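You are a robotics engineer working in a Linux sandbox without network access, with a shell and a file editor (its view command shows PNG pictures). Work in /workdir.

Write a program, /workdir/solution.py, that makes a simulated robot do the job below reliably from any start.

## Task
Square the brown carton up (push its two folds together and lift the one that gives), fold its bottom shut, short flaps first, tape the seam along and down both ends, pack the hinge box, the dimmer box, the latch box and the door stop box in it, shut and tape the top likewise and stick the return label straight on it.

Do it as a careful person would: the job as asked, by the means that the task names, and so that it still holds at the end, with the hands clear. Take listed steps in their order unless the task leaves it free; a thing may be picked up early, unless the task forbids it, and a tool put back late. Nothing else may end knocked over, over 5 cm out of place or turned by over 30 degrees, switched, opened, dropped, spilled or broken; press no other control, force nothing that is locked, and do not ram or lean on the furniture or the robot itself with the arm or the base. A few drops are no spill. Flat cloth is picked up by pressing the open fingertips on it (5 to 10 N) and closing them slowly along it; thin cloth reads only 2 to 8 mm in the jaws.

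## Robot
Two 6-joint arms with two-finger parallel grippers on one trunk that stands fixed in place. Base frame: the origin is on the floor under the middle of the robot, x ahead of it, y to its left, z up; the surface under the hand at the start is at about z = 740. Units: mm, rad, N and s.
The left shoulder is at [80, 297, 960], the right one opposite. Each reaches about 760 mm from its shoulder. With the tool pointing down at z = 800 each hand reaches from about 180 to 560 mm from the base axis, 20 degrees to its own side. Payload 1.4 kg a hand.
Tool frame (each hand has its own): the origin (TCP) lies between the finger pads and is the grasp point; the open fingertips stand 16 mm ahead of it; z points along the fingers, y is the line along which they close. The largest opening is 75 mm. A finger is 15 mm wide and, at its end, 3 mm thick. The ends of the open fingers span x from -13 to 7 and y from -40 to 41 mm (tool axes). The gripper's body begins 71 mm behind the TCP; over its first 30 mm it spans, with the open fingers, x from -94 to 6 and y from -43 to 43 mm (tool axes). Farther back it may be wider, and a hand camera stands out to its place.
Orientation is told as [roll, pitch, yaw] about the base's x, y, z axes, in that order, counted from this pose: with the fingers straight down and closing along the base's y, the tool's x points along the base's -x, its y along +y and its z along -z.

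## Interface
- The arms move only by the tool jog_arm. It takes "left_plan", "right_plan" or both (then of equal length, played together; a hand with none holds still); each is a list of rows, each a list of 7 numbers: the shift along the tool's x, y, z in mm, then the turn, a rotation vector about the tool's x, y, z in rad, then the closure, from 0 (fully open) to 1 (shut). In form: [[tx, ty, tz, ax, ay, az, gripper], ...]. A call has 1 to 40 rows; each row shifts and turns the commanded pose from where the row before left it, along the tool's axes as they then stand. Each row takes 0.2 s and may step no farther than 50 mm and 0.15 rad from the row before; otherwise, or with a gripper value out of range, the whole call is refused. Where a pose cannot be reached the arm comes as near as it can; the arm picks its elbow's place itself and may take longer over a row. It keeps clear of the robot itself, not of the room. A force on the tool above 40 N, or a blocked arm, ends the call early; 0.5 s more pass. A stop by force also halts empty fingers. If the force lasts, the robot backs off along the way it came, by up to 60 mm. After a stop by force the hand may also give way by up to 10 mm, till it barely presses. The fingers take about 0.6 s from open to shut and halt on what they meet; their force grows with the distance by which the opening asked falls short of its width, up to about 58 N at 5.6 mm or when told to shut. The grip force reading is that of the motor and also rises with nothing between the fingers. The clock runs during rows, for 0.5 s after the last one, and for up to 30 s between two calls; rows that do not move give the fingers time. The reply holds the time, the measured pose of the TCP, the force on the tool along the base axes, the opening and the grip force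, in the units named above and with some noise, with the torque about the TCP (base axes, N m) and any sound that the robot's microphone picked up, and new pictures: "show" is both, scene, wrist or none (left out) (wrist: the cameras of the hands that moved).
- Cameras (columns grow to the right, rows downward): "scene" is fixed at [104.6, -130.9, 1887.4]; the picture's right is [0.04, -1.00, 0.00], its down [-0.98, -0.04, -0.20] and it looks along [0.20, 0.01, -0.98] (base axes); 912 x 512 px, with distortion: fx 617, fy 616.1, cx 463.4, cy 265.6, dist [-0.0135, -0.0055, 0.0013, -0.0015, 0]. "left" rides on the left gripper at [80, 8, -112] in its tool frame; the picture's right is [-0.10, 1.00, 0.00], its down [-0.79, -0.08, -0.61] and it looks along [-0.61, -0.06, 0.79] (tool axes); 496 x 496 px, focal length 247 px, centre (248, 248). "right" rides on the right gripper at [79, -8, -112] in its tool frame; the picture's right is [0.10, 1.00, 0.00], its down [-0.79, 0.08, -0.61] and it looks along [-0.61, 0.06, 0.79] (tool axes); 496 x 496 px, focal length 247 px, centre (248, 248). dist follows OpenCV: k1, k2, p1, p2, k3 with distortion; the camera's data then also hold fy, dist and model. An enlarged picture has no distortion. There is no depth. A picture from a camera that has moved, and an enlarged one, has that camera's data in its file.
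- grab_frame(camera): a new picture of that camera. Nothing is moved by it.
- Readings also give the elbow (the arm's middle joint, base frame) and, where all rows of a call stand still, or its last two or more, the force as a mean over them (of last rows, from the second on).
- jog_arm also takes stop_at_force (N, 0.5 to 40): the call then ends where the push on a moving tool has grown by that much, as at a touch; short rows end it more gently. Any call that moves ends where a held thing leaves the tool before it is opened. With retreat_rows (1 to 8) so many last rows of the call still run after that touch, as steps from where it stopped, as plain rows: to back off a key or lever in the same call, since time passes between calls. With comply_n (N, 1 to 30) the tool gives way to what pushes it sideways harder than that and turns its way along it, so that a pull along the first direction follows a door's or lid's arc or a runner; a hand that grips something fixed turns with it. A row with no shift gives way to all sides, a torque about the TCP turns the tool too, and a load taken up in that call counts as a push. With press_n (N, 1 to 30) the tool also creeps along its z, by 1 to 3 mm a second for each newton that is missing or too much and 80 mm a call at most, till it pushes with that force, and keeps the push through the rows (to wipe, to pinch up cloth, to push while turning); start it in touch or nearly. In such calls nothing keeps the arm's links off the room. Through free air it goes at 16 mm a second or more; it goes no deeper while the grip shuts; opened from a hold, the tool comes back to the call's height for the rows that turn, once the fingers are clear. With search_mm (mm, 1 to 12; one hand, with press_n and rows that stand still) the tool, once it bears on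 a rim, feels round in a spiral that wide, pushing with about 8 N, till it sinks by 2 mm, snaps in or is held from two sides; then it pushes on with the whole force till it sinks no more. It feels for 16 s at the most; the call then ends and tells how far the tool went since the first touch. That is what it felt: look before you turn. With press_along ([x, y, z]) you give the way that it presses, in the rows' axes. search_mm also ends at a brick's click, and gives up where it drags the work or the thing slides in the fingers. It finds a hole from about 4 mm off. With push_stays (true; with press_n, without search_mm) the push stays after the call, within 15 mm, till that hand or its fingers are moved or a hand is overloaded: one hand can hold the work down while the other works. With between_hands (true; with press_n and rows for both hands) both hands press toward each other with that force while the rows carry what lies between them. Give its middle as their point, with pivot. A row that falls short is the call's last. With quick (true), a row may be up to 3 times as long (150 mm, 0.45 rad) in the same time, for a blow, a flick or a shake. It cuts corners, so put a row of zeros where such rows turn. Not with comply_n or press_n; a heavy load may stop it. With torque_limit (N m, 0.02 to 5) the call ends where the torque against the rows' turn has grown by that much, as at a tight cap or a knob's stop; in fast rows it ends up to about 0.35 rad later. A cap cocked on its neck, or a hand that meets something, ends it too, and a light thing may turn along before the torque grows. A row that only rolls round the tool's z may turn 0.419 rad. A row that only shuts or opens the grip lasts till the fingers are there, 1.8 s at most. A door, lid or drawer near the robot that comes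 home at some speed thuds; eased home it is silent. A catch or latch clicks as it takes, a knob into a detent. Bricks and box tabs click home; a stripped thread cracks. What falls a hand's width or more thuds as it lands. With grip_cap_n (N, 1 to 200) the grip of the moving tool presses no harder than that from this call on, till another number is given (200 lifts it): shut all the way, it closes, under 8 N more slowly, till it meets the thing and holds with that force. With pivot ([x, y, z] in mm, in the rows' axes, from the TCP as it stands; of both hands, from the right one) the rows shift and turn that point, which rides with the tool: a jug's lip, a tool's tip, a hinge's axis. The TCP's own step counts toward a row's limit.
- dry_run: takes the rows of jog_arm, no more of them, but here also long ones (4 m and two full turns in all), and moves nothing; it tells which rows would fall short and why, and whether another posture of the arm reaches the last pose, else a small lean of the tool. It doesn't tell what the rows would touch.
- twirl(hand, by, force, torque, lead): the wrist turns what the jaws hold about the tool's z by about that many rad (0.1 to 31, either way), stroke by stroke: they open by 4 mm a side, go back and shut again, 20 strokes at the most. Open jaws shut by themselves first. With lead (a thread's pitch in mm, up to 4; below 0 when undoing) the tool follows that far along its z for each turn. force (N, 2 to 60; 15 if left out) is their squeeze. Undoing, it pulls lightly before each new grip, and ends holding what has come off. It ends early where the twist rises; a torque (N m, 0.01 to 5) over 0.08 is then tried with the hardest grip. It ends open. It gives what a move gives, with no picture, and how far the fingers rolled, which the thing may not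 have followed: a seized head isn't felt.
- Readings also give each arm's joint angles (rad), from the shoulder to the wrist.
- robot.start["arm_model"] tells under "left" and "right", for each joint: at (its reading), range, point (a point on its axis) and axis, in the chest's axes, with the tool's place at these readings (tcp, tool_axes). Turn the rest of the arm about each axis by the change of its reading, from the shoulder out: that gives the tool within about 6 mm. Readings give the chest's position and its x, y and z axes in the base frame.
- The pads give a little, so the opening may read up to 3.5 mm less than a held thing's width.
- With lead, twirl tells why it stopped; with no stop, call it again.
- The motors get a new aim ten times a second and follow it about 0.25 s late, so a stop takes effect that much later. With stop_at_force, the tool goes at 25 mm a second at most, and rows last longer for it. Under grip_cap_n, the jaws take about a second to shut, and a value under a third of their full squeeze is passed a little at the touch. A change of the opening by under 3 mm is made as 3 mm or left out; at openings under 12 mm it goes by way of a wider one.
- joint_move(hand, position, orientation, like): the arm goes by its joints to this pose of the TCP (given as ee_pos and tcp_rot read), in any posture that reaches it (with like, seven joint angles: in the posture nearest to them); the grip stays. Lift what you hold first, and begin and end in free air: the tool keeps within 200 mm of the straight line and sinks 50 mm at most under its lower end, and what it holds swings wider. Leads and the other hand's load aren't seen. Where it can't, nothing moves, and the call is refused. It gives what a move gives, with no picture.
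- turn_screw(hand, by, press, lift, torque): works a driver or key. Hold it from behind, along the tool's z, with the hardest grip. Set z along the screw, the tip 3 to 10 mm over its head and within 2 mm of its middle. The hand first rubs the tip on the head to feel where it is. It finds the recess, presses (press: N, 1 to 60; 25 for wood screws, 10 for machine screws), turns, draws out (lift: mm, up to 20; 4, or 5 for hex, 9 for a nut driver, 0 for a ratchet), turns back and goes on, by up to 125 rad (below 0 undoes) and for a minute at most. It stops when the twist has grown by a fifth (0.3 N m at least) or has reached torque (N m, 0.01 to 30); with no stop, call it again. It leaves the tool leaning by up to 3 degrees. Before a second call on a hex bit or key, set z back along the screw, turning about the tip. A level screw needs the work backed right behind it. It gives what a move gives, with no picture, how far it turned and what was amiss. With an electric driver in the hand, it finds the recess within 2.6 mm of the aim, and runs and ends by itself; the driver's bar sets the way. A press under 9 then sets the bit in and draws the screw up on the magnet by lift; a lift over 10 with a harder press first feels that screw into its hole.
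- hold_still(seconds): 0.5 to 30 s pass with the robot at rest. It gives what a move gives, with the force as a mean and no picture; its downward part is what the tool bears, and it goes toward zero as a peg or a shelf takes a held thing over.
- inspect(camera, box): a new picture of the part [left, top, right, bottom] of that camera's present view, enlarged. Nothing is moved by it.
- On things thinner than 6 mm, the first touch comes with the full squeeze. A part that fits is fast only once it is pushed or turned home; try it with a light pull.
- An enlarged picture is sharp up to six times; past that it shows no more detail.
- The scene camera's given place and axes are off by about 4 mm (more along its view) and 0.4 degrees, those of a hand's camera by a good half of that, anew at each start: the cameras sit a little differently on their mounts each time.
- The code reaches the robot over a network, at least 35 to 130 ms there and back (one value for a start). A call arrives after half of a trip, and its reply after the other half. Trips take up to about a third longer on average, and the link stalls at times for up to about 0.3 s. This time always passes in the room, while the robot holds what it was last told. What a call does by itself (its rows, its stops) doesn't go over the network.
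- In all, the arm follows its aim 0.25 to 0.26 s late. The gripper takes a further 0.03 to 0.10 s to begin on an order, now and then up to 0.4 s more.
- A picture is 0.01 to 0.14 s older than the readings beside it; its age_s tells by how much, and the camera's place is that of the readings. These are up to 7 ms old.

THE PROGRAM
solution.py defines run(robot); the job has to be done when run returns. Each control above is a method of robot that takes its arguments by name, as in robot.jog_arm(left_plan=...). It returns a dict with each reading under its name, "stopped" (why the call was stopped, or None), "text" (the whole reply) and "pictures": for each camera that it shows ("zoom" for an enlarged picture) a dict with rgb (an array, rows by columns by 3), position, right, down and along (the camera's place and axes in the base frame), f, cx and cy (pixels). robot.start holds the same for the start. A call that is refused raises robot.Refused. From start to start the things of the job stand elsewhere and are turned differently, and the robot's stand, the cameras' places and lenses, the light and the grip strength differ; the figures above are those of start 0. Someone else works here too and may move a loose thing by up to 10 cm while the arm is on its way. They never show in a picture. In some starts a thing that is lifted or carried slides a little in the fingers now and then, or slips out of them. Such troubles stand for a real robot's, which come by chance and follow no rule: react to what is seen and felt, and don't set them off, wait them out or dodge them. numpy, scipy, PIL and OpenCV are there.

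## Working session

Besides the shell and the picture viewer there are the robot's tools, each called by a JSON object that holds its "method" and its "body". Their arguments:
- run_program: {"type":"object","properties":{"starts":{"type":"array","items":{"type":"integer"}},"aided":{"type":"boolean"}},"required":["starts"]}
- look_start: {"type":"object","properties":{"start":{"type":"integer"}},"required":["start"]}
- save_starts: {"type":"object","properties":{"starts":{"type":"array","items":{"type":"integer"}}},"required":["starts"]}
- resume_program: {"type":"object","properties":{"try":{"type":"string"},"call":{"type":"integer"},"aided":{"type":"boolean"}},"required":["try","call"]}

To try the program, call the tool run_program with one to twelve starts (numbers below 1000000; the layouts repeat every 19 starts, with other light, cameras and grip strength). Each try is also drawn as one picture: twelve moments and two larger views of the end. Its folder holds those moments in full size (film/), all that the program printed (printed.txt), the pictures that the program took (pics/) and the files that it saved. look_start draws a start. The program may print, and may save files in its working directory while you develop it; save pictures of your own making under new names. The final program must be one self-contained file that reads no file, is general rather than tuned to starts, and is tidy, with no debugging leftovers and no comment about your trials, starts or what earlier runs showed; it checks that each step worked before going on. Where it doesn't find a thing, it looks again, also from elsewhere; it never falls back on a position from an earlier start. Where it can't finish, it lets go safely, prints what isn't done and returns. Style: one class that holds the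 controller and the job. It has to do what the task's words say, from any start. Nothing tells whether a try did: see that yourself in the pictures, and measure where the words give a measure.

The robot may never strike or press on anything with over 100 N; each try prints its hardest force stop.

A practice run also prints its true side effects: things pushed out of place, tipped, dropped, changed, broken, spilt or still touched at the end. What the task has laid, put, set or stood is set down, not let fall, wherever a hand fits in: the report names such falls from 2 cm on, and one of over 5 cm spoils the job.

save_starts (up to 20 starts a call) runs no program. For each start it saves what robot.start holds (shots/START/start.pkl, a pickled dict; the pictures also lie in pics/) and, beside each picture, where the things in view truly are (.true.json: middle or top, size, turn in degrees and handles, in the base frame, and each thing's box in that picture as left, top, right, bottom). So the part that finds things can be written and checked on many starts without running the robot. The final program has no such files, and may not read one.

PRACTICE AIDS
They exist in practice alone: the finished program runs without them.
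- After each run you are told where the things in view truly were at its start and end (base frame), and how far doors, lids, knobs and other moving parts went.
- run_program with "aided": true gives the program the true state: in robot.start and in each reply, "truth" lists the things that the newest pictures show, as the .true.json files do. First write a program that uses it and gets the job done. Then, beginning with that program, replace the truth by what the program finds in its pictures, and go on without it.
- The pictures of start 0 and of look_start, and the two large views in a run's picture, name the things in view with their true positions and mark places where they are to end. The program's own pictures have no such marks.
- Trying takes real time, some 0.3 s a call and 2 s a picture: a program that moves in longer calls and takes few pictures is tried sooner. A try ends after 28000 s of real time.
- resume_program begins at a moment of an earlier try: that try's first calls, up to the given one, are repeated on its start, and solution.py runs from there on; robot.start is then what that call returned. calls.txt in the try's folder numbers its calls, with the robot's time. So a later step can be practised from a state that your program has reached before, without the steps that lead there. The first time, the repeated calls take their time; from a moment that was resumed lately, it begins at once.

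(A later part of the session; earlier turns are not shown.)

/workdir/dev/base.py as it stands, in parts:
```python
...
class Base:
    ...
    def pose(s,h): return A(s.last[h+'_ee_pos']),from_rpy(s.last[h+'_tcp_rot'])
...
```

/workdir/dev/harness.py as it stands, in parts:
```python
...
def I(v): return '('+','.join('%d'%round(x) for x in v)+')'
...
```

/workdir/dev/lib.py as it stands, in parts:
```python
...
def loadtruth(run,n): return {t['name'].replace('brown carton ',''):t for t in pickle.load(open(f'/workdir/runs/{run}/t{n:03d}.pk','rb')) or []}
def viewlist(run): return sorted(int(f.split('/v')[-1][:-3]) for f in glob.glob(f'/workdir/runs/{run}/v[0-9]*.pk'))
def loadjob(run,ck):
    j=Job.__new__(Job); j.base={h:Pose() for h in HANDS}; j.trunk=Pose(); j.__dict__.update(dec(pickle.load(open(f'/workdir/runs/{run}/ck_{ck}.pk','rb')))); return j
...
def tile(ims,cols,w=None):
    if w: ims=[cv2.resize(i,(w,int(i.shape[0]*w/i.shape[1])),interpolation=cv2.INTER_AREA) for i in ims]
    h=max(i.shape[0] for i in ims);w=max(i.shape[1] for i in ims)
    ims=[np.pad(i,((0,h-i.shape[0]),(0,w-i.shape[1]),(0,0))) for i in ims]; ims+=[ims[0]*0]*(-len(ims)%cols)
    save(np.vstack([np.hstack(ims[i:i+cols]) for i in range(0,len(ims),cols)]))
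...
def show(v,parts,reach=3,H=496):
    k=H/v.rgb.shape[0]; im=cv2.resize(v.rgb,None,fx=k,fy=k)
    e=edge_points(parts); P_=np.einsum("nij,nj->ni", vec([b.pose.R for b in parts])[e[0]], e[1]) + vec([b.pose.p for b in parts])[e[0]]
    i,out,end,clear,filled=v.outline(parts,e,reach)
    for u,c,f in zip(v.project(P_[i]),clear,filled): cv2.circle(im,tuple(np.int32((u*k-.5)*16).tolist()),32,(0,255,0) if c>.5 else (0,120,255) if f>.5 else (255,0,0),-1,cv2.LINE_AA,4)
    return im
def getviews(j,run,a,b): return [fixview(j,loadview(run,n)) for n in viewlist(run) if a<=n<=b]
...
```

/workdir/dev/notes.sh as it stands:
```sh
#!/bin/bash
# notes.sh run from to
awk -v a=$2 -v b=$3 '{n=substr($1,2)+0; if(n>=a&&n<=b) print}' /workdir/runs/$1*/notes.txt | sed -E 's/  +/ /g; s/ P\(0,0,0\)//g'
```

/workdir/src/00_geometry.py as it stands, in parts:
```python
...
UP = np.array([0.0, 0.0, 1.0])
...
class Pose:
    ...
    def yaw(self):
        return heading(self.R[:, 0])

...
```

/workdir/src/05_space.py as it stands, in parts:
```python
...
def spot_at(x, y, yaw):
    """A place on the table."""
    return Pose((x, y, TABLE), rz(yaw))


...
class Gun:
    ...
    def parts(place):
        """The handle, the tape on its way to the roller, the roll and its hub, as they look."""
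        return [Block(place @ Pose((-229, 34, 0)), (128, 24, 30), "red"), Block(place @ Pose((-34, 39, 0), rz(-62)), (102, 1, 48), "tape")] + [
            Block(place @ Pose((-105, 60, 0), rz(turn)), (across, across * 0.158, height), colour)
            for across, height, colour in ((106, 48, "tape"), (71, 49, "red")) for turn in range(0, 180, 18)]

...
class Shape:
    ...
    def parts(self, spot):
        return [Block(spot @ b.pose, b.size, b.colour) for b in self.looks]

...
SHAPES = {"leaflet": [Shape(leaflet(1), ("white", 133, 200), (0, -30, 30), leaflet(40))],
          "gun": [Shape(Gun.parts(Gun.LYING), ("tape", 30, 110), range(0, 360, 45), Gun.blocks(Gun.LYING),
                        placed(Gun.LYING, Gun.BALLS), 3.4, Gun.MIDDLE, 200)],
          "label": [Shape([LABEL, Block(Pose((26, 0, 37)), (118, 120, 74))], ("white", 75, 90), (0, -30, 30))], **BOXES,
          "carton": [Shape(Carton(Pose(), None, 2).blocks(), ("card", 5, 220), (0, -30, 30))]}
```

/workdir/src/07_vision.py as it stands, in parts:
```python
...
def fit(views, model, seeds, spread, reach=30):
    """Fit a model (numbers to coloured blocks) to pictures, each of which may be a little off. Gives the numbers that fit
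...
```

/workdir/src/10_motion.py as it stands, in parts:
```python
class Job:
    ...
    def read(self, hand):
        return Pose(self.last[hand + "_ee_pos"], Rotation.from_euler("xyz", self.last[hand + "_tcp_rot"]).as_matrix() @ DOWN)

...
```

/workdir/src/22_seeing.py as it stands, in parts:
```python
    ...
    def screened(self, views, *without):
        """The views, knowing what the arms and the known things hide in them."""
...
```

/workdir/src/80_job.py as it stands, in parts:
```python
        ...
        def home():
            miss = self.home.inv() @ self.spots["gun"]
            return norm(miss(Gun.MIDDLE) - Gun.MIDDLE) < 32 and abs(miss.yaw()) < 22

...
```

View /tmp/m.png

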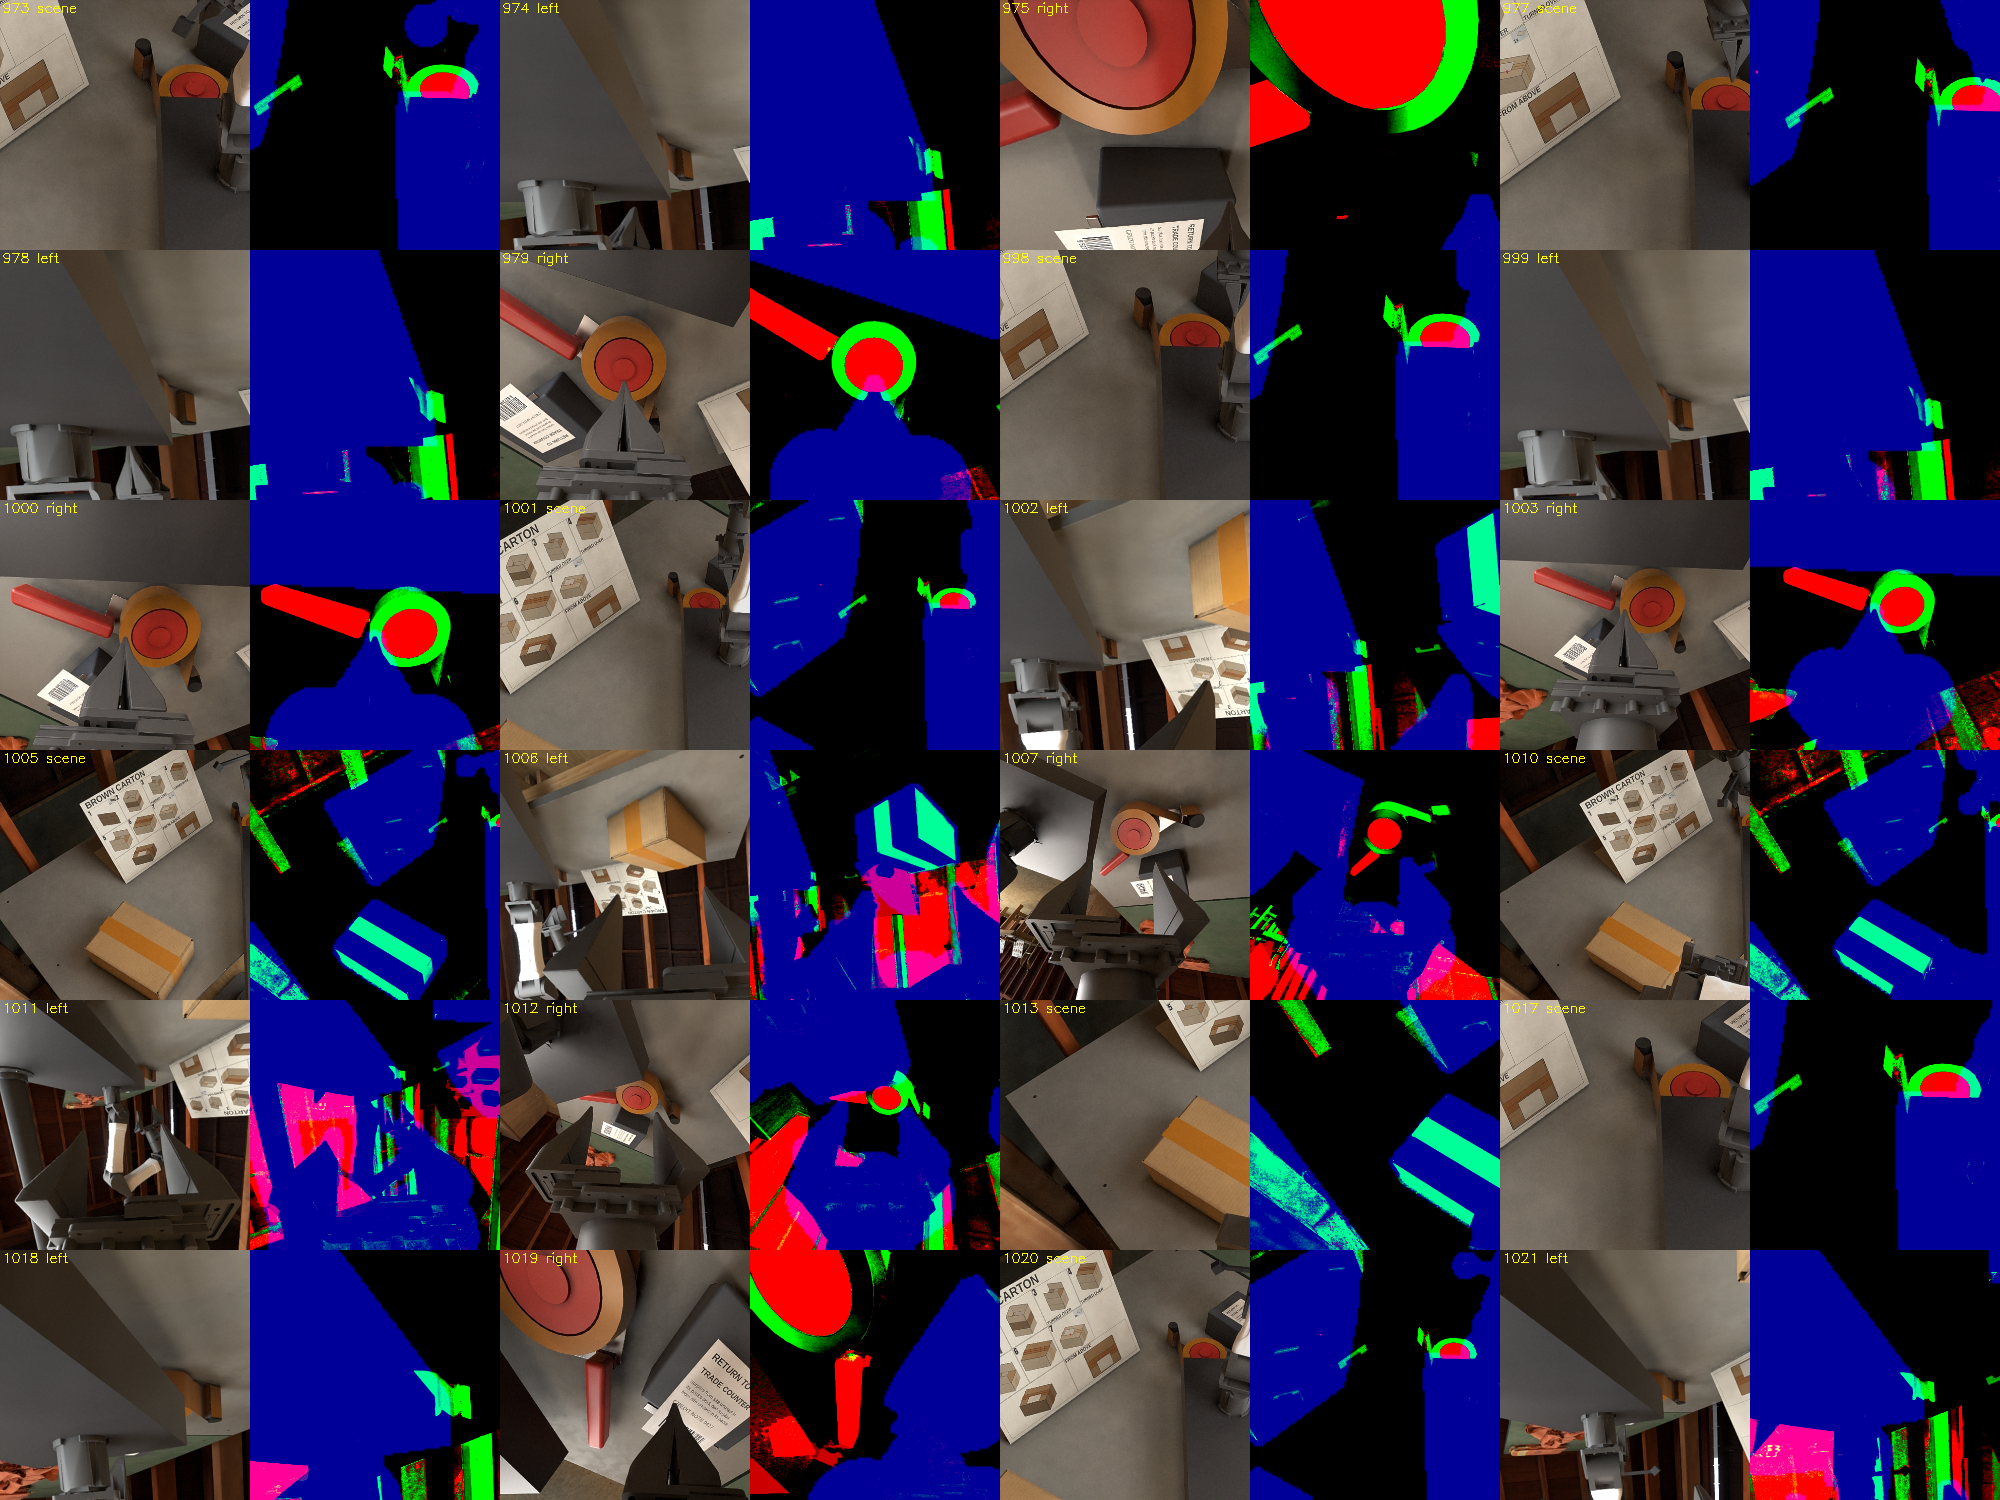

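```bash
cd /workdir && cat src/20_calibration.py; cat > /tmp/g.py <<'E'
exec(open('/workdir/dev/lib.py').read())
run='108_start1025'; j=loadjob(run,'taped1'); j.note=lambda *a:print(a)
V=j.screened(getviews(j,run,950,1031),'gun'); ims=[]; S=SHAPES['gun'][0]
print('home',I(j.home.p),j.home.yaw(),'trunk',I(j.trunk.p),j.trunk.yaw())
for v in V:
    if v.name=='left': continue
    T=loadtruth(run,v.call).get('red tape gun')
    if not T: continue
    t=j.trunk@spot_at(*T['centre'][:2],T['yaw'])
    print(v.call,v.name,T['centre'],T['yaw'],I(t.p),'%.0f'%t.yaw(),'strain',v.strain,'cam',I(v.pose.p),end=' ')
    x,sc=fit([v],lambda x:S.parts(spot_at(*x[:3])+x[3]*UP),[(*t.p[:2],y,0) for y in range(0,360,30)],(40,40,30,15),36)
    print(I(x),'%.2f'%sc)
E
python3 /tmp/g.py
```

```text
    # ---- cameras and self-calibration

    def place_view(self, view):
        """Give a view the corrected place of its camera."""
        if view.name == "scene":
            view.pose = self.trunk @ view.told @ self.lens_error["scene"]
        else:
            tool = self.corrected(view.name, view.told @ self.mount[view.name].inv())
            view.pose = tool @ self.mount[view.name] @ self.lens_error[view.name]
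        view.balls = view.arm_depth = None
        return view

    def look(self, camera, box=None):
        if box is None:
            picture = self.call("grab_frame", camera=camera)["pictures"][camera]
        else:
            picture = self.call("inspect", camera=camera, box=[int(v) for v in box])["pictures"]["zoom"]
        view = self.place_view(View(camera, picture))
        view.hands = {h: (self.read(h), self.width(h)) for h in HANDS}
        if camera != "scene":
            view.strain += norm(self.aim(camera).push[:3]) / 5
        return view

    @staticmethod
    def features(view):
        """SIFT features of a picture and of slanted copies of it, so that far-apart views match."""
        gray = cv2.cvtColor(view.rgb, cv2.COLOR_RGB2GRAY)
        mask = np.full(gray.shape, 255, np.uint8)
        if view.name != "scene":
            outline = [(240, 200), (258, 200), (330, 315), (405, 340), (405, 420), (355, 496), (140, 496), (90, 420),
                       (90, 340), (168, 315)]
            cv2.fillPoly(mask, [np.int32(outline * view.size / 496)], 0)
        sift = cv2.SIFT_create(nfeatures=900 if view.name != "scene" else 2000, contrastThreshold=0.015)
        places, marks = [np.zeros((0, 2))], [np.zeros((0, 128), np.float32)]
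        for squeeze, angle in ((1, 0), (1.8, 0), (1.8, 45), (1.8, 90), (1.8, 135)):
            M = 1.3 * np.diag([1 / squeeze, 1]) @ rz(angle)[:2, :2]
            corners = vec([(0, 0), (1, 0), (0, 1), (1, 1)]) * view.size @ M.T
            warp, size = np.c_[M, -corners.min(0)], tuple(int(v) for v in np.ptp(corners, axis=0))
            keys, marked = sift.detectAndCompute(cv2.warpAffine(gray, warp, size, flags=cv2.INTER_CUBIC),
                                                 cv2.erode(cv2.warpAffine(mask, warp, size), np.ones((9, 9))))
            if keys:
                places.append((vec([k.pt for k in keys]) - 0.25 - warp[:, 2]) @ np.linalg.inv(M).T + 0.5)
                marks.append(np.sqrt(marked / marked.sum(1, keepdims=True)))
        return np.vstack(places), np.vstack(marks)

    def match_views(self, views):
        """Pairs of rays that meet in one point: both views' numbers and both rays."""
        found = [self.features(v) for v in views]
        pairs = []
        for i, (places_i, marks_i) in enumerate(found):
            for j, (places_j, marks_j) in enumerate(found[:i]):
                if views[i].name == views[j].name == "scene" or min(len(places_i), len(places_j)) < 20:
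                    continue
                likeness = marks_i @ marks_j.T
                best = likeness.argmax(1)
                top = likeness[np.arange(len(best)), best]
                keep = np.flatnonzero((top > 0.88) & (top >= likeness.max(0)[best]))
                elsewhere = np.abs(places_j[None] - places_j[best[keep]][:, None]).max(2) > 5
                second = np.where(elsewhere, likeness[keep], 0).max(1)
                keep = keep[1 - top[keep] < 0.56 * (1 - second)]
                if len(keep) >= 8:
                    pairs.append(np.c_[np.tile([i, j], (len(keep), 1)), views[i].rays(places_i[keep]),
                                       views[j].rays(places_j[best[keep]])])
        if not pairs:
            raise Failed("the cameras see nothing in common")
        pairs = np.vstack(pairs)
        return pairs[:, 0].astype(int), pairs[:, 1].astype(int), pairs[:, 2:5], pairs[:, 5:8]

    def set_errors(self, x):
        """Take the errors of the arms and cameras from rows of six numbers. The program's frame is level and square to the shoulders."""
        errors = [Pose(row[3:], rot(row[:3])) for row in x]
        self.offset, self.lens_error = dict(zip(HANDS, x.copy())), dict(zip((*HANDS, "scene"), errors[4:]))
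        bases = {hand: registration(hand, self.offset[hand], error) for hand, error in zip(HANDS, errors[2:])}
        left, right = [bases[hand](BASE[hand] + 220 * UP) * (1, 1, 0) for hand in HANDS]
        self.trunk = Pose((60, 0, 0), rz(90 - heading(left - right))) @ Pose(-(left + right) / 2)
        self.base = {hand: self.trunk @ bases[hand] for hand in HANDS}

    def calibrate(self, views):
        """Find the errors of the arms and the camera mounts with which the rays of matched features meet."""
        first, second, rays_a, rays_b = self.match_views(views)
        joints, base, lens, scene, play = np.radians([0.1, 0.6, 0.6, 3, 2.5, 3]), (0.0025, 1), (0.005, 2), (0.007, 6), vec(0.0015, 0.5)
        spread = np.r_[joints, joints, np.repeat([base, base, lens, lens, scene, *[play / (50 if v.name == "scene" else 1) for v in views]], 3)]
        n, shared = len(views), 42

        def cameras(x):
            self.set_errors(x[:shared].reshape(-1, 6))
            return [self.place_view(v).pose for v in views]

        x = np.zeros(len(spread))
        for scale in [0.06] * 3 + [0.025] * 3 + [0.01] * 4 + [0.004] * 4 + [0.002] * 6:
            chain = np.c_[np.zeros((6 * n, shared)), np.eye(6 * n)]
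            moved = [cameras(x + np.eye(len(x))[k] * spread * 0.01) for k in range(shared)]
            poses = cameras(x)
            for k in range(shared):
                chain[:, k] = np.ravel([np.r_[log(b.R @ a.R.T), b.p - a.p] for a, b in zip(poses, moved[k])]) / (0.01 * spread[k])
            own = x[shared:].reshape(n, 6)
            R = vec([rot(d[:3]) @ pose.R for d, pose in zip(own, poses)])
            P = vec([pose.p for pose in poses]) + own[:, 3:]
            a, b = np.einsum("nij,nj->ni", R[first], rays_a), np.einsum("nij,nj->ni", R[second], rays_b)
            length = norm(P[second] - P[first])[:, None]
            t = (P[second] - P[first]) / length
            normal = np.cross(a, b)
            miss = (normal * t).sum(1)
            lever = np.hypot(norm(np.cross(b, t)), norm(np.cross(t, a))) + 1e-6
            weight = (lever > 0.2) / (1 + (miss / lever / scale) ** 2) / (lever * scale * 2)
            slide = (normal - t * miss[:, None]) / length
            values = np.c_[np.cross(a, np.cross(b, t)), -slide, np.cross(b, np.cross(t, a)), slide] * weight[:, None]
            columns = np.c_[6 * first[:, None] + np.arange(6), 6 * second[:, None] + np.arange(6)]
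            J = sparse.csr_matrix((values.ravel(), (np.repeat(np.arange(len(miss)), 12), columns.ravel())),
                                  shape=(len(miss), 6 * n))
            x -= np.linalg.solve(chain.T @ (J.T @ J).toarray() @ chain + np.diag(spread ** -2.0),
                                 chain.T @ (J.T @ (miss * weight)) + x / spread ** 2)
        cameras(x)
        self.goal = {h: self.corrected(h, self.sent[h]) for h in HANDS}
        self.place_view(self.scene)
        good = np.abs(miss / lever) < 0.003
        self.note("calibrated", good.sum(), 100 * good.mean(), *np.degrees([*self.offset.values()]))
        self.need(good.sum() > 500 and good.mean() > 0.3, "the cameras could not be calibrated")

    @staticmethod
    def lookouts(hand):
        postures = [((230, 430, 1030), (0, -25, 0)), ((400, 400, 940), (-55, -35, 10)), ((330, 170, 1060), (25, -35, -20)),
                    ((400, 150, 910), (65, -5, 0)), ((210, 190, 960), (-25, -25, 25)), ((340, 330, 1010), (15, -10, -30)),
                    ((250, 500, 990), (-20, -10, 0))]
        side = SIDE[hand]
        return [Pose((x, side * y, z), rz(side * yaw) @ rx(side * roll) @ ry(pitch) @ DOWN) for (x, y, z), (yaw, pitch, roll) in postures]

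    def survey(self):
        """Look over the table from several postures with both hands, and calibrate on those pictures."""
        views = []
        self.move(**{h: Pose(np.maximum(self.aim(h).p, (-999, -999, 980)), self.aim(h).R) for h in HANDS}, grip=1.0)
        for left, right in zip(*map(self.lookouts, HANDS)):
            self.move(left, right, joints=True, speed=220, spin=40, rest=2)
            views += [self.look(h) for h in HANDS]
        views.append(self.look("scene"))
        self.calibrate(views)
        return views

    def survey_aside(self, views, turn):
        """On a table that is turned the work reaches round to one side. Look there too, and calibrate anew."""
        hand = "left" if turn > 0 else "right"
        swing = Pose(BASE[hand], rz(1.6 * turn)) @ Pose(-BASE[hand])
        for pose in self.lookouts(hand)[::-1]:
            if self.rate(hand, [swing @ pose], self.blocks(), 0) > 3 and distance(self.balls(hand, swing @ pose), self.things["leaflet"]) > 25:
                self.travel(hand, swing @ pose)
                self.jaws(hand, 0, rest=1)
                views.append(self.look(hand))
        views.append(self.look("scene"))
        self.calibrate(views)

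home (41,-488,740) -43.97146662207433 trunk (5,1,0) -2.4816083843488883
950 right [65.0, -505.0, 769.0] -21.0 (48,-506,740) -23 strain 0.5 cam (-124,-457,932) (87,-520,-25,-69) 0.06
952 scene [65.0, -505.0, 769.0] -21.0 (48,-506,740) -23 strain 0.5 cam (293,396,1728) (86,-512,254,0) 0.67
954 right [65.0, -505.0, 769.0] -21.0 (48,-506,740) -23 strain 0.5 cam (171,-488,923) (87,-512,193,1) 0.53
973 scene [65.0, -505.0, 769.0] -21.0 (48,-506,740) -23 strain 0.5 cam (293,396,1728) (86,-512,254,0) 0.62
975 right [65.0, -505.0, 769.0] -21.0 (48,-506,740) -23 strain 0.5 cam (120,-490,938) (89,-508,-23,9) 0.55
977 scene [65.0, -505.0, 769.0] -21.0 (48,-506,740) -23 strain 0.5 cam (293,396,1728) (85,-513,-25,-1) 0.53
979 right [65.0, -505.0, 769.0] -21.0 (48,-506,740) -23 strain 0.5 cam (69,-435,974) (85,-511,336,2) 0.58
998 scene [65.0, -505.0, 769.0] -21.0 (48,-506,740) -23 strain 0.5 cam (293,396,1728) (86,-512,255,0) 0.62
1000 right [65.0, -505.0, 769.0] -21.0 (48,-506,740) -23 strain 0.5 cam (40,-412,980) (86,-511,249,1) 0.65
1001 scene [65.0, -505.0, 769.0] -21.0 (48,-506,740) -23 strain 0.5 cam (293,396,1728) (86,-512,250,0) 0.69
1003 right [65.0, -505.0, 769.0] -21.0 (48,-506,740) -23 strain 0.5 cam (40,-412,980) (86,-512,246,0) 0.68
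1005 scene [65.0, -505.0, 769.0] -21.0 (48,-506,740) -23 strain 0.5 cam (293,396,1728) (87,-511,249,0) 0.66
1007 right [65.0, -505.0, 769.0] -21.0 (48,-506,740) -23 strain 0.5 cam (228,-500,1042) (83,-510,337,-1) 0.19
1010 scene [65.0, -505.0, 769.0] -21.0 (48,-506,740) -23 strain 0.5 cam (293,396,1728) (87,-511,251,0) 0.60
1012 right [65.0, -505.0, 769.0] -21.0 (48,-506,740) -23 strain 0.5 cam (223,-352,1037) (87,-506,-25,7) 0.55
1013 scene [65.0, -505.0, 769.0] -21.0 (48,-506,740) -23 strain 0.5 cam (293,396,1728) (48,-506,0,0) 0.00
1017 scene [65.0, -505.0, 769.0] -21.0 (48,-506,740) -23 strain 0.5 cam (293,396,1728) (86,-512,254,0) 0.60
1019 right [65.0, -505.0, 769.0] -21.0 (48,-506,740) -23 strain 0.5 cam (65,-610,961) (82,-508,119,-6) -0.03
1020 scene [65.0, -505.0, 769.0] -21.0 (48,-506,740) -23 strain 0.5 cam (293,396,1728) (86,-512,244,0) 0.70
1022 right [65.0, -505.0, 769.0] -21.0 (48,-506,740) -23 strain 0.5 cam (65,-610,961) (17,-501,325,-9) -0.32
1024 scene [65.0, -505.0, 769.0] -21.0 (48,-506,740) -23 strain 0.5 cam (293,396,1728) (86,-511,250,0) 0.68
1026 right [65.0, -505.0, 769.0] -21.0 (48,-506,740) -23 strain 0.5 cam (229,-499,1042) (83,-510,337,-1) 0.18
1028 scene [65.0, -505.0, 769.0] -21.0 (48,-506,740) -23 strain 0.5 cam (293,396,1728) (86,-511,251,0) 0.60
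1030 right [65.0, -505.0, 769.0] -21.0 (48,-506,740) -23 strain 0.5 cam (224,-352,1037) (86,-506,335,7) 0.58
1031 scene [65.0, -505.0, 769.0] -21.0 (48,-506,740) -23 strain 0.5 cam (293,396,1728) (48,-506,0,0) 0.00
```

```bash
cd /workdir && dev/notes.sh 108_start1025 930 1033 | grep -v slide | cut -c1-170; cat > /tmp/g.py <<'E'
exec(open('/workdir/dev/lib.py').read())
run='108_start1025'; j=loadjob(run,'taped1'); j.note=lambda *a:print(a)
V=j.screened(getviews(j,run,950,1031),'gun'); ims=[]; S=SHAPES['gun'][0]
for v in V:
    if v.call in (950,952,954,975,979,1000,1007,1019):
        ims.append(show(v,S.parts(spot_at(85,-511,-24)),5,400)[:,:400]); cv2.putText(ims[-1],'%d'%v.call,(2,12),0,.45,(255,255,0))
tile(ims,4)
E
python3 /tmp/g.py
```

```text
#935 gripped gun |l e(3,1,1) w75 |r e(-2,-1,5) w22
#940 held [-0.4 -0.6 2.7 -0.3 0.9 0.2] 58.2 |l e(3,1,1) w75 |r e(-6,-1,6) w22
#943 down [0.4 0. 0.6] |l e(3,1,1) w75 |r e(-4,-1,5) w22
#945 put [ 2.5 -3.1 2.9] |l e(3,1,1) w75 |r e(-2,-4,6) w22
#950 search gun 0 [ 84.4 -513.6 -23.8 -0. ] 61.8 |l e(3,1,1) w75 |r e(-2,0,3) w45
#954 search gun 0 [ 86. -512.9 -25.5 -0. ] 62.9 |l e(3,1,1) w75 |r e(-3,2,4) w0
#975 search gun 0 [ 46.7 -497.9 -41.4 -0. ] -37.7 |l e(3,1,1) w75 |r e(-1,1,3) w0
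#975 search gun 0 [ 86.9 -509.7 -82.3 6.1] 30.9 |l e(3,1,1) w75 |r e(-1,1,3) w0
#979 search gun 0 [ 85.2 -511.4 -79.3 0. ] 50.4 |l e(3,1,1) w75 |r e(-2,0,5) w0
#1000 search gun 0 [ 10. -475.6 -22.2 -0. ] -26.2 |l e(3,1,1) w75 |r e(-2,1,3) w0
#1000 search gun 0 [ 39.2 -487.2 -86.5 0. ] -42.2 |l e(3,1,1) w75 |r e(-2,1,3) w0
#1003 search gun 160 [ 87. -512.6 141.6 -0. ] 19.8 |l e(3,1,1) w75 |r e(-2,1,3) w0
#1012 search gun 0 [ 83.8 -511.2 -115.8 0. ] 23.9 |l e(1,3,0) w75 |r e(-1,-1,5) w75
#1012 search gun 0 [ 85.3 -509.5 -130. 3.5] 7.9 |l e(1,3,0) w75 |r e(-1,-1,5) w75
#1012 search gun 760 [ 966.8 -426. 188.3 0. ] -6.9 |l e(1,3,0) w75 |r e(-1,-1,5) w75
#1012 TROUBLE the gun is not to be seen |l e(1,3,0) w75 |r e(-1,-1,5) w75 Btf=90 ftf=90 lbf=89 ltf=90 lw=89 (496,81,792) -29.0
#1019 search gun 0 [ 23.4 -500.5 -32.1 0. ] -32.0 |l e(1,3,0) w75 |r e(-1,3,5) w0
#1019 search gun 0 [ 36.1 -510.5 -32.8 1.2] -30.6 |l e(1,3,0) w75 |r e(-1,3,5) w0
#1022 search gun 160 [ 82.2 -512.9 -23.5 0. ] 24.4 |l e(1,3,0) w75 |r e(-1,3,5) w0
#1030 search gun 0 [ 83.9 -510.4 -109.4 0. ] 23.8 |l e(1,3,0) w75 |r e(0,-1,5) w75
#1030 search gun 0 [ 85.5 -508.8 -111.8 3.8] 25.6 |l e(1,3,0) w75 |r e(0,-1,5) w75
#1030 TROUBLE the gun was moved |l e(1,3,0) w75 |r e(0,-1,5) w75 Btf=90 ftf=90 lbf=89 ltf=90 lw=89 (496,81,792) -29.0
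```

View /tmp/m.png

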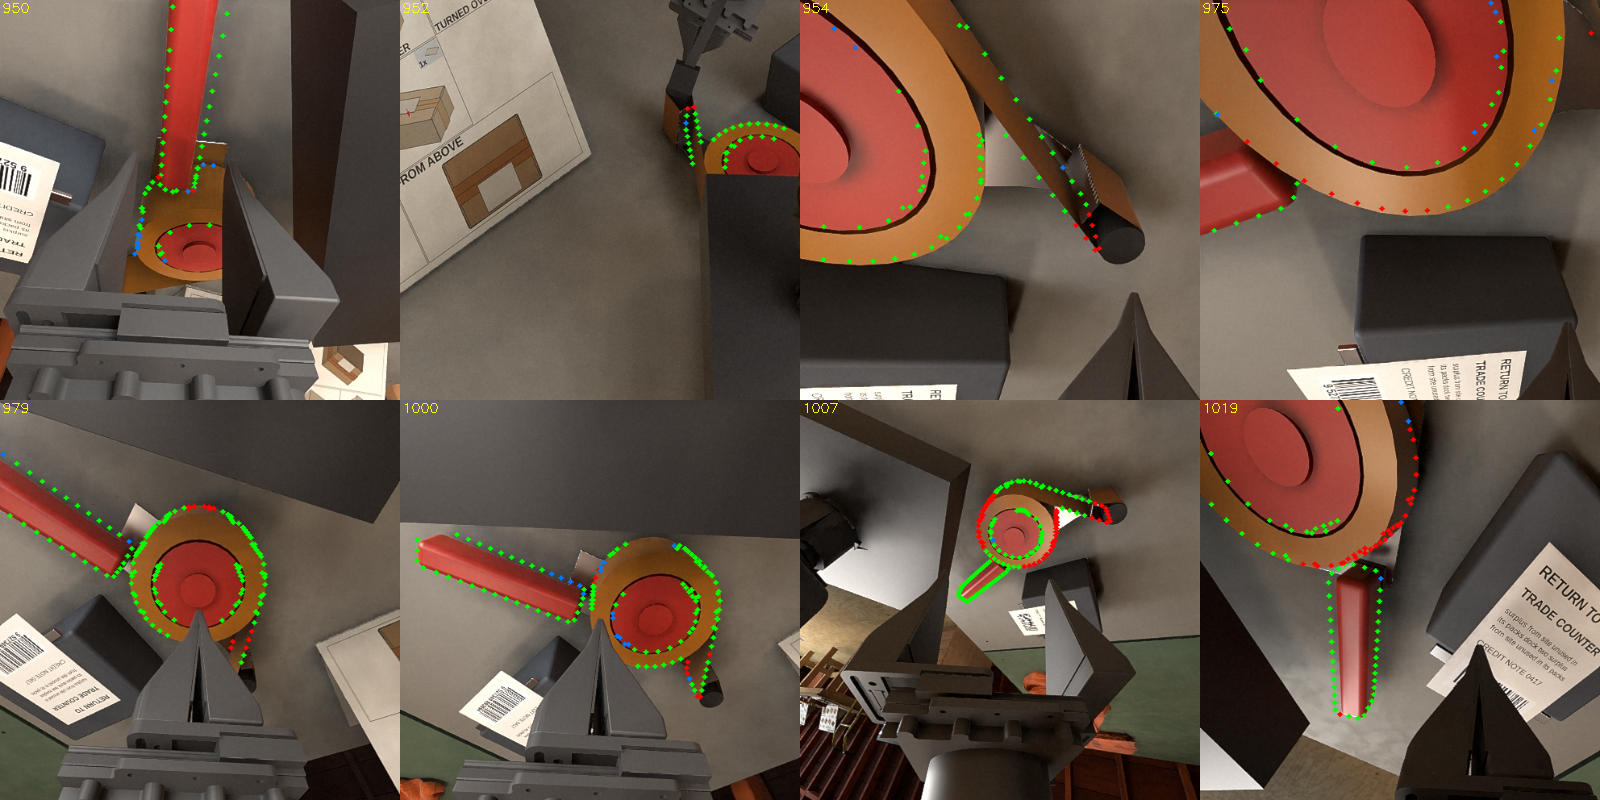

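```bash
cd /workdir && dev/notes.sh 108_start1025 954 976 | cut -c1-150; echo; dev/notes.sh 108_start1025 240 300 | cut -c1-150; echo; dev/notes.sh 108_start1006 275 397 | grep -v 'slide [2-9]\|slide 1[012]'| cut -c1-150; for r in 108_start1006 108_start1025 106_start94 106_start56; do python3 - <<E
exec(open('/workdir/dev/lib.py').read())
last=None
for n in viewlist('$r'):
    try: T=loadtruth('$r',n).get('red tape gun')
    except Exception: continue
    if T and (T['centre'],T['yaw'])!=last and T['centre'][2]<775: print('$r',n,T['centre'],T['yaw']); last=(T['centre'],T['yaw'])
E
done
```

```text
#954 search gun 0 [ 86. -512.9 -25.5 -0. ] 62.9 |l e(3,1,1) w75 |r e(-3,2,4) w0
#957 slide 1 |l e(3,1,1) w75 |r e(-9,19,-9) P(0,0,-6) w0
#958 slide 1 |l e(3,1,1) w75 |r e(1,-4,4) P(2,-3,-6) w0
#959 slide 2 |l e(3,1,1) w75 |r e(-1,1,0) P(2,-2,-6) w0
#960 slide 3 |l e(3,1,1) w75 |r e(0,0,0) P(2,-3,-6) w0
#961 slide 4 |l e(3,1,1) w75 |r e(0,-1,1) P(2,-3,-6) w0
#962 slide 5 |l e(3,1,1) w75 |r e(1,2,-1) P(2,-3,-6) w0
#963 slide 6 |l e(3,1,1) w75 |r e(1,-1,0) P(2,-3,-6) w0
#964 slide 7 |l e(3,1,1) w75 |r e(0,1,0) P(2,-3,-6) w0
#965 slide 8 |l e(3,1,1) w75 |r e(1,-1,0) P(2,-3,-6) w0
#966 slide 9 |l e(3,1,1) w75 |r e(0,1,0) P(2,-2,-6) w0
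#967 slide 10 |l e(3,1,1) w75 |r e(1,1,0) P(2,-3,-6) w0
#968 slide 11 |l e(3,1,1) w75 |r e(0,0,1) P(1,-3,-6) w0
#969 slide 12 |l e(3,1,1) w75 |r e(0,0,1) P(1,-3,-6) w0
#970 slide 13 |l e(3,1,1) w75 |r e(1,0,1) P(1,-3,-6) w0
#971 slide 13 |l e(3,1,1) w75 |r e(0,0,1) P(1,-3,-6) w0
#975 search gun 0 [ 46.7 -497.9 -41.4 -0. ] -37.7 |l e(3,1,1) w75 |r e(-1,1,3) w0
#975 search gun 0 [ 86.9 -509.7 -82.3 6.1] 30.9 |l e(3,1,1) w75 |r e(-1,1,3) w0

#241 carton 0 [418.5 -23.7 -14.8 82.8] 87.1 |l e(0,0,-2) w75 |r e(1,0,0) w75
#241 carton 0 [418.8 -23. -13.8 33.7] 33.4 |l e(0,0,-2) w75 |r e(1,0,0) w75
#241 carton 0 [418.5 -22.3 -14.5 58.4] 37.9 |l e(0,0,-2) w75 |r e(1,0,0) w75
#241 carton 0 [418.8 -23.3 -13.8 33.9] 33.0 |l e(0,0,-2) w75 |r e(1,0,0) w75
#241 carton #241 (418,-24,-15) sq82 sc32 err(8,-16,-3,0) (0,0,0,0) (0,0,0,0)
#241 STAGE sq |l e(0,0,-2) w75 |r e(1,0,0) w75 lw=82 (414,-6,742) -102.0
#242 rest [ 340. -320. 740.] 40.0 15.0 |l e(0,0,-2) w75 |r e(1,0,0) w75
#246 search gun 0 [ 38.3 -486.7 -32.6 0. ] -1.6 |l e(0,0,-2) w75 |r e(1,-2,3) w0
#246 search gun 0 [ 34.3 -488.1 -31.6 -4.4] 0.2 |l e(0,0,-2) w75 |r e(1,-2,3) w0
#249 search gun 160 [ 38.7 -486.9 -32.3 0. ] 0.2 |l e(0,0,-2) w75 |r e(1,-2,3) w0
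#258 search gun 0 [ 37.9 -484. -44.4 0. ] 44.0 |l e(1,3,-3) w75 |r e(1,0,1) w75
#262 slide 1 |l e(1,2,-3) w75 |r e(-2,20,-9) P(0,0,-6) w0
#263 slide 1 |l e(1,2,-3) w75 |r e(1,-1,1) P(1,-3,-6) w0
#264 slide 2 |l e(1,2,-3) w75 |r e(0,-2,2) P(1,-3,-6) w0
#265 slide 3 |l e(1,3,-3) w75 |r e(-3,1,0) P(1,-2,-6) w0
#266 slide 4 |l e(1,3,-3) w75 |r e(-1,-1,0) P(1,-3,-6) w0
#267 slide 5 |l e(1,2,-3) w75 |r e(-2,0,0) P(1,-3,-6) w0
#268 slide 6 |l e(1,2,-3) w75 |r e(0,-1,0) P(1,-3,-6) w0
#269 slide 7 |l e(1,2,-3) w75 |r e(-1,0,0) P(1,-3,-6) w0
#270 slide 8 |l e(1,2,-3) w75 |r e(0,0,0) P(2,-3,-6) w0
#271 slide 9 |l e(1,2,-3) w75 |r e(0,-1,0) P(2,-3,-6) w0
#272 slide 10 |l e(1,2,-3) w75 |r e(-1,0,0) P(1,-2,-6) w0
#273 slide 11 |l e(1,2,-3) w75 |r e(2,4,-6) P(2,-2,-6) w0
#274 slide 12 |l e(1,3,-3) w75 |r e(1,-3,-3) P(1,-3,-6) w0
#275 slide 13 |l e(1,2,-3) w75 |r e(-1,0,-5) P(1,-3,-6) w0
#276 slide 13 |l e(1,2,-3) w75 |r e(0,0,-3) P(1,-3,-6) w0
#280 search gun 0 [ 56. -532.6 -23.2 -0. ] -5.7 |l e(1,2,-3) w75 |r e(-1,1,0) w0
#280 search gun 0 [ 62.6 -533. -38.9 -1.6] 22.2 |l e(1,2,-3) w75 |r e(-1,1,0) w0
#283 search gun 160 [ 63.5 -532.7 320.4 -0. ] 16.6 |l e(1,2,-3) w75 |r e(-1,1,0) w0
#292 search gun 0 [ 63.3 -532. -39.8 0. ] 43.9 |l e(5,1,-2) w75 |r e(0,0,2) w75
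#292 grasp 4 -0.7 |l e(5,1,-2) w75 |r e(0,0,2) w75
#296 search gun 0 [ 62.2 -531.6 -37.5 -0. ] 60.7 |l e(5,1,-2) w75 |r e(-1,0,3) w55

#276 carton 0 [411.7 -32.4 -15.8 82.9] 85.6 |l e(1,1,-2) w75 |r e(-1,1,-1) w75
#276 carton 0 [413. -12.8 -13.2 30.2] 15.6 |l e(1,1,-2) w75 |r e(-1,1,-1) w75
#276 carton 0 [412.3 -27.2 -15.9 63. ] 25.3 |l e(1,1,-2) w75 |r e(-1,1,-1) w75
#276 carton 0 [414.3 -12.7 -13.4 30.6] 14.2 |l e(1,1,-2) w75 |r e(-1,1,-1) w75
#276 carton #276 (412,-32,-16) sq82 sc14 err(7,-17,-3,0) (0,0,0,0) (0,0,0,0)
#276 STAGE sq |l e(1,1,-2) w75 |r e(-1,1,-1) w75 lw=82 (409,-14,742) -103.0
#277 rest [ 340. -320. 740.] 40.0 15.0 |l e(1,1,-2) w75 |r e(-1,1,-1) w75
#281 search gun 0 [ 38.4 -487. -44.3 -0. ] 18.5 |l e(1,1,-2) w75 |r e(0,1,1) w0
#281 search gun 0 [ 37.6 -487.4 -44.3 -1.5] 17.5 |l e(1,1,-2) w75 |r e(0,1,1) w0
#284 search gun 160 [ 38.3 -487.1 315.9 -0. ] 19.2 |l e(1,1,-2) w75 |r e(0,1,1) w0
#292 search gun 0 [ 35.9 -485.8 -45.3 0. ] 53.9 |l e(1,0,-1) w75 |r e(-1,2,-2) w75
#295 slide 1 |l e(1,0,-2) w75 |r e(-2,19,-10) P(0,0,-6) w0
#296 slide 1 |l e(1,0,-2) w75 |r e(-2,3,-2) P(1,-3,-6) w0
#308 slide 13 |l e(1,0,-2) w75 |r e(-1,0,0) P(2,-2,-6) w0
#309 slide 13 |l e(1,0,-2) w75 |r e(-1,0,0) P(2,-2,-6) w0
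#313 search gun 0 [ 78.7 -564. -31.1 0. ] 33.1 |l e(1,0,-2) w75 |r e(0,1,-1) w0
#313 search gun 0 [ 76.2 -565.1 -32.6 -0.7] 29.0 |l e(1,0,-2) w75 |r e(0,1,-1) w0
#317 search gun 0 [ 77.8 -563.4 -32.8 0. ] 47.3 |l e(1,0,-2) w75 |r e(0,0,0) w0
#319 slide 1 |l e(1,0,-2) w75 |r e(-1,11,-6) P(0,0,-6) w0
#320 slide 1 |l e(1,0,-2) w75 |r e(-1,11,0) P(0,-1,-6) w0
#332 slide 13 |l e(1,0,-2) w75 |r e(0,-3,0) P(-1,2,-6) w0
#333 slide 13 |l e(1,0,-2) w75 |r e(0,-2,0) P(-1,2,-6) w0
#337 search gun 0 [ 74.4 -551.1 -30. 0. ] 52.1 |l e(1,0,-2) w75 |r e(-1,2,-1) w0
#341 search gun 0 [ 75.3 -551.6 -30.2 0. ] 46.5 |l e(1,0,-2) w75 |r e(-1,2,1) w0
#343 slide 1 |l e(1,0,-2) w75 |r e(-1,10,-6) P(0,0,-6) w0
#344 slide 1 |l e(1,0,-2) w75 |r e(-1,8,-1) P(0,-1,-6) w0
#356 slide 13 |l e(1,0,-2) w75 |r e(1,-7,0) P(-1,-2,-6) w0
#357 slide 13 |l e(1,0,-2) w75 |r e(1,-7,0) P(-1,-1,-6) w0
#361 search gun 0 [ 75.2 -551.7 -29.8 0. ] 48.2 |l e(1,0,-2) w75 |r e(1,1,-2) w0
#364 search gun 0 [ 77.4 -550.6 -29.6 -0. ] 47.3 |l e(1,0,-2) w75 |r e(-1,-1,-2) w0
#366 slide 1 |l e(1,0,-2) w75 |r e(-5,16,-12) P(0,0,-6) w0
#367 slide 1 |l e(1,0,-2) w75 |r e(-2,5,-2) P(0,-2,-6) w0
#379 slide 13 |l e(1,0,-2) w75 |r e(1,-1,0) P(-1,3,-6) w0
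#380 slide 13 |l e(1,0,-2) w75 |r e(1,0,0) P(-1,3,-6) w0
#383 search gun 0 [ 71.1 -539.3 -27.5 -0. ] 49.8 |l e(1,0,-2) w75 |r e(1,1,-3) w0
#383 grasp 3 2.6 |l e(1,0,-2) w75 |r e(1,1,-3) w0
#387 search gun 0 [ 75.2 -539.8 -26.1 -0. ] 48.9 |l e(1,0,-2) w75 |r e(-2,1,-1) w55
#392 gripped gun |l e(1,0,-2) w75 |r e(-1,0,0) w22
#397 held [-1. -1. 3. 0.5 0.3 0.1] 37.5 |l e(1,0,-2) w75 |r e(-2,0,-2) w22
108_start1006 3 [21.0, -468.0, 769.0] -41.0
108_start1006 311 [62.0, -551.0, 769.0] -29.0
108_start1006 335 [58.0, -541.0, 769.0] -27.0
108_start1006 382 [51.0, -532.0, 769.0] -25.0
108_start1006 404 [333.0, -341.0, 769.0] 41.0
108_start1006 588 [334.0, -337.0, 769.0] 43.0
108_start1006 991 [334.0, -338.0, 769.0] 42.0
108_start1006 1026 [62.0, -503.0, 769.0] -20.0
108_start1006 1051 [26.0, -480.0, 769.0] -43.0
108_start1025 3 [21.0, -468.0, 769.0] -41.0
108_start1025 278 [45.0, -516.0, 769.0] -35.0
108_start1025 314 [334.0, -338.0, 769.0] 42.0
108_start1025 499 [335.0, -336.0, 769.0] 43.0
108_start1025 913 [333.0, -338.0, 769.0] 43.0
108_start1025 948 [65.0, -505.0, 769.0] -21.0
```

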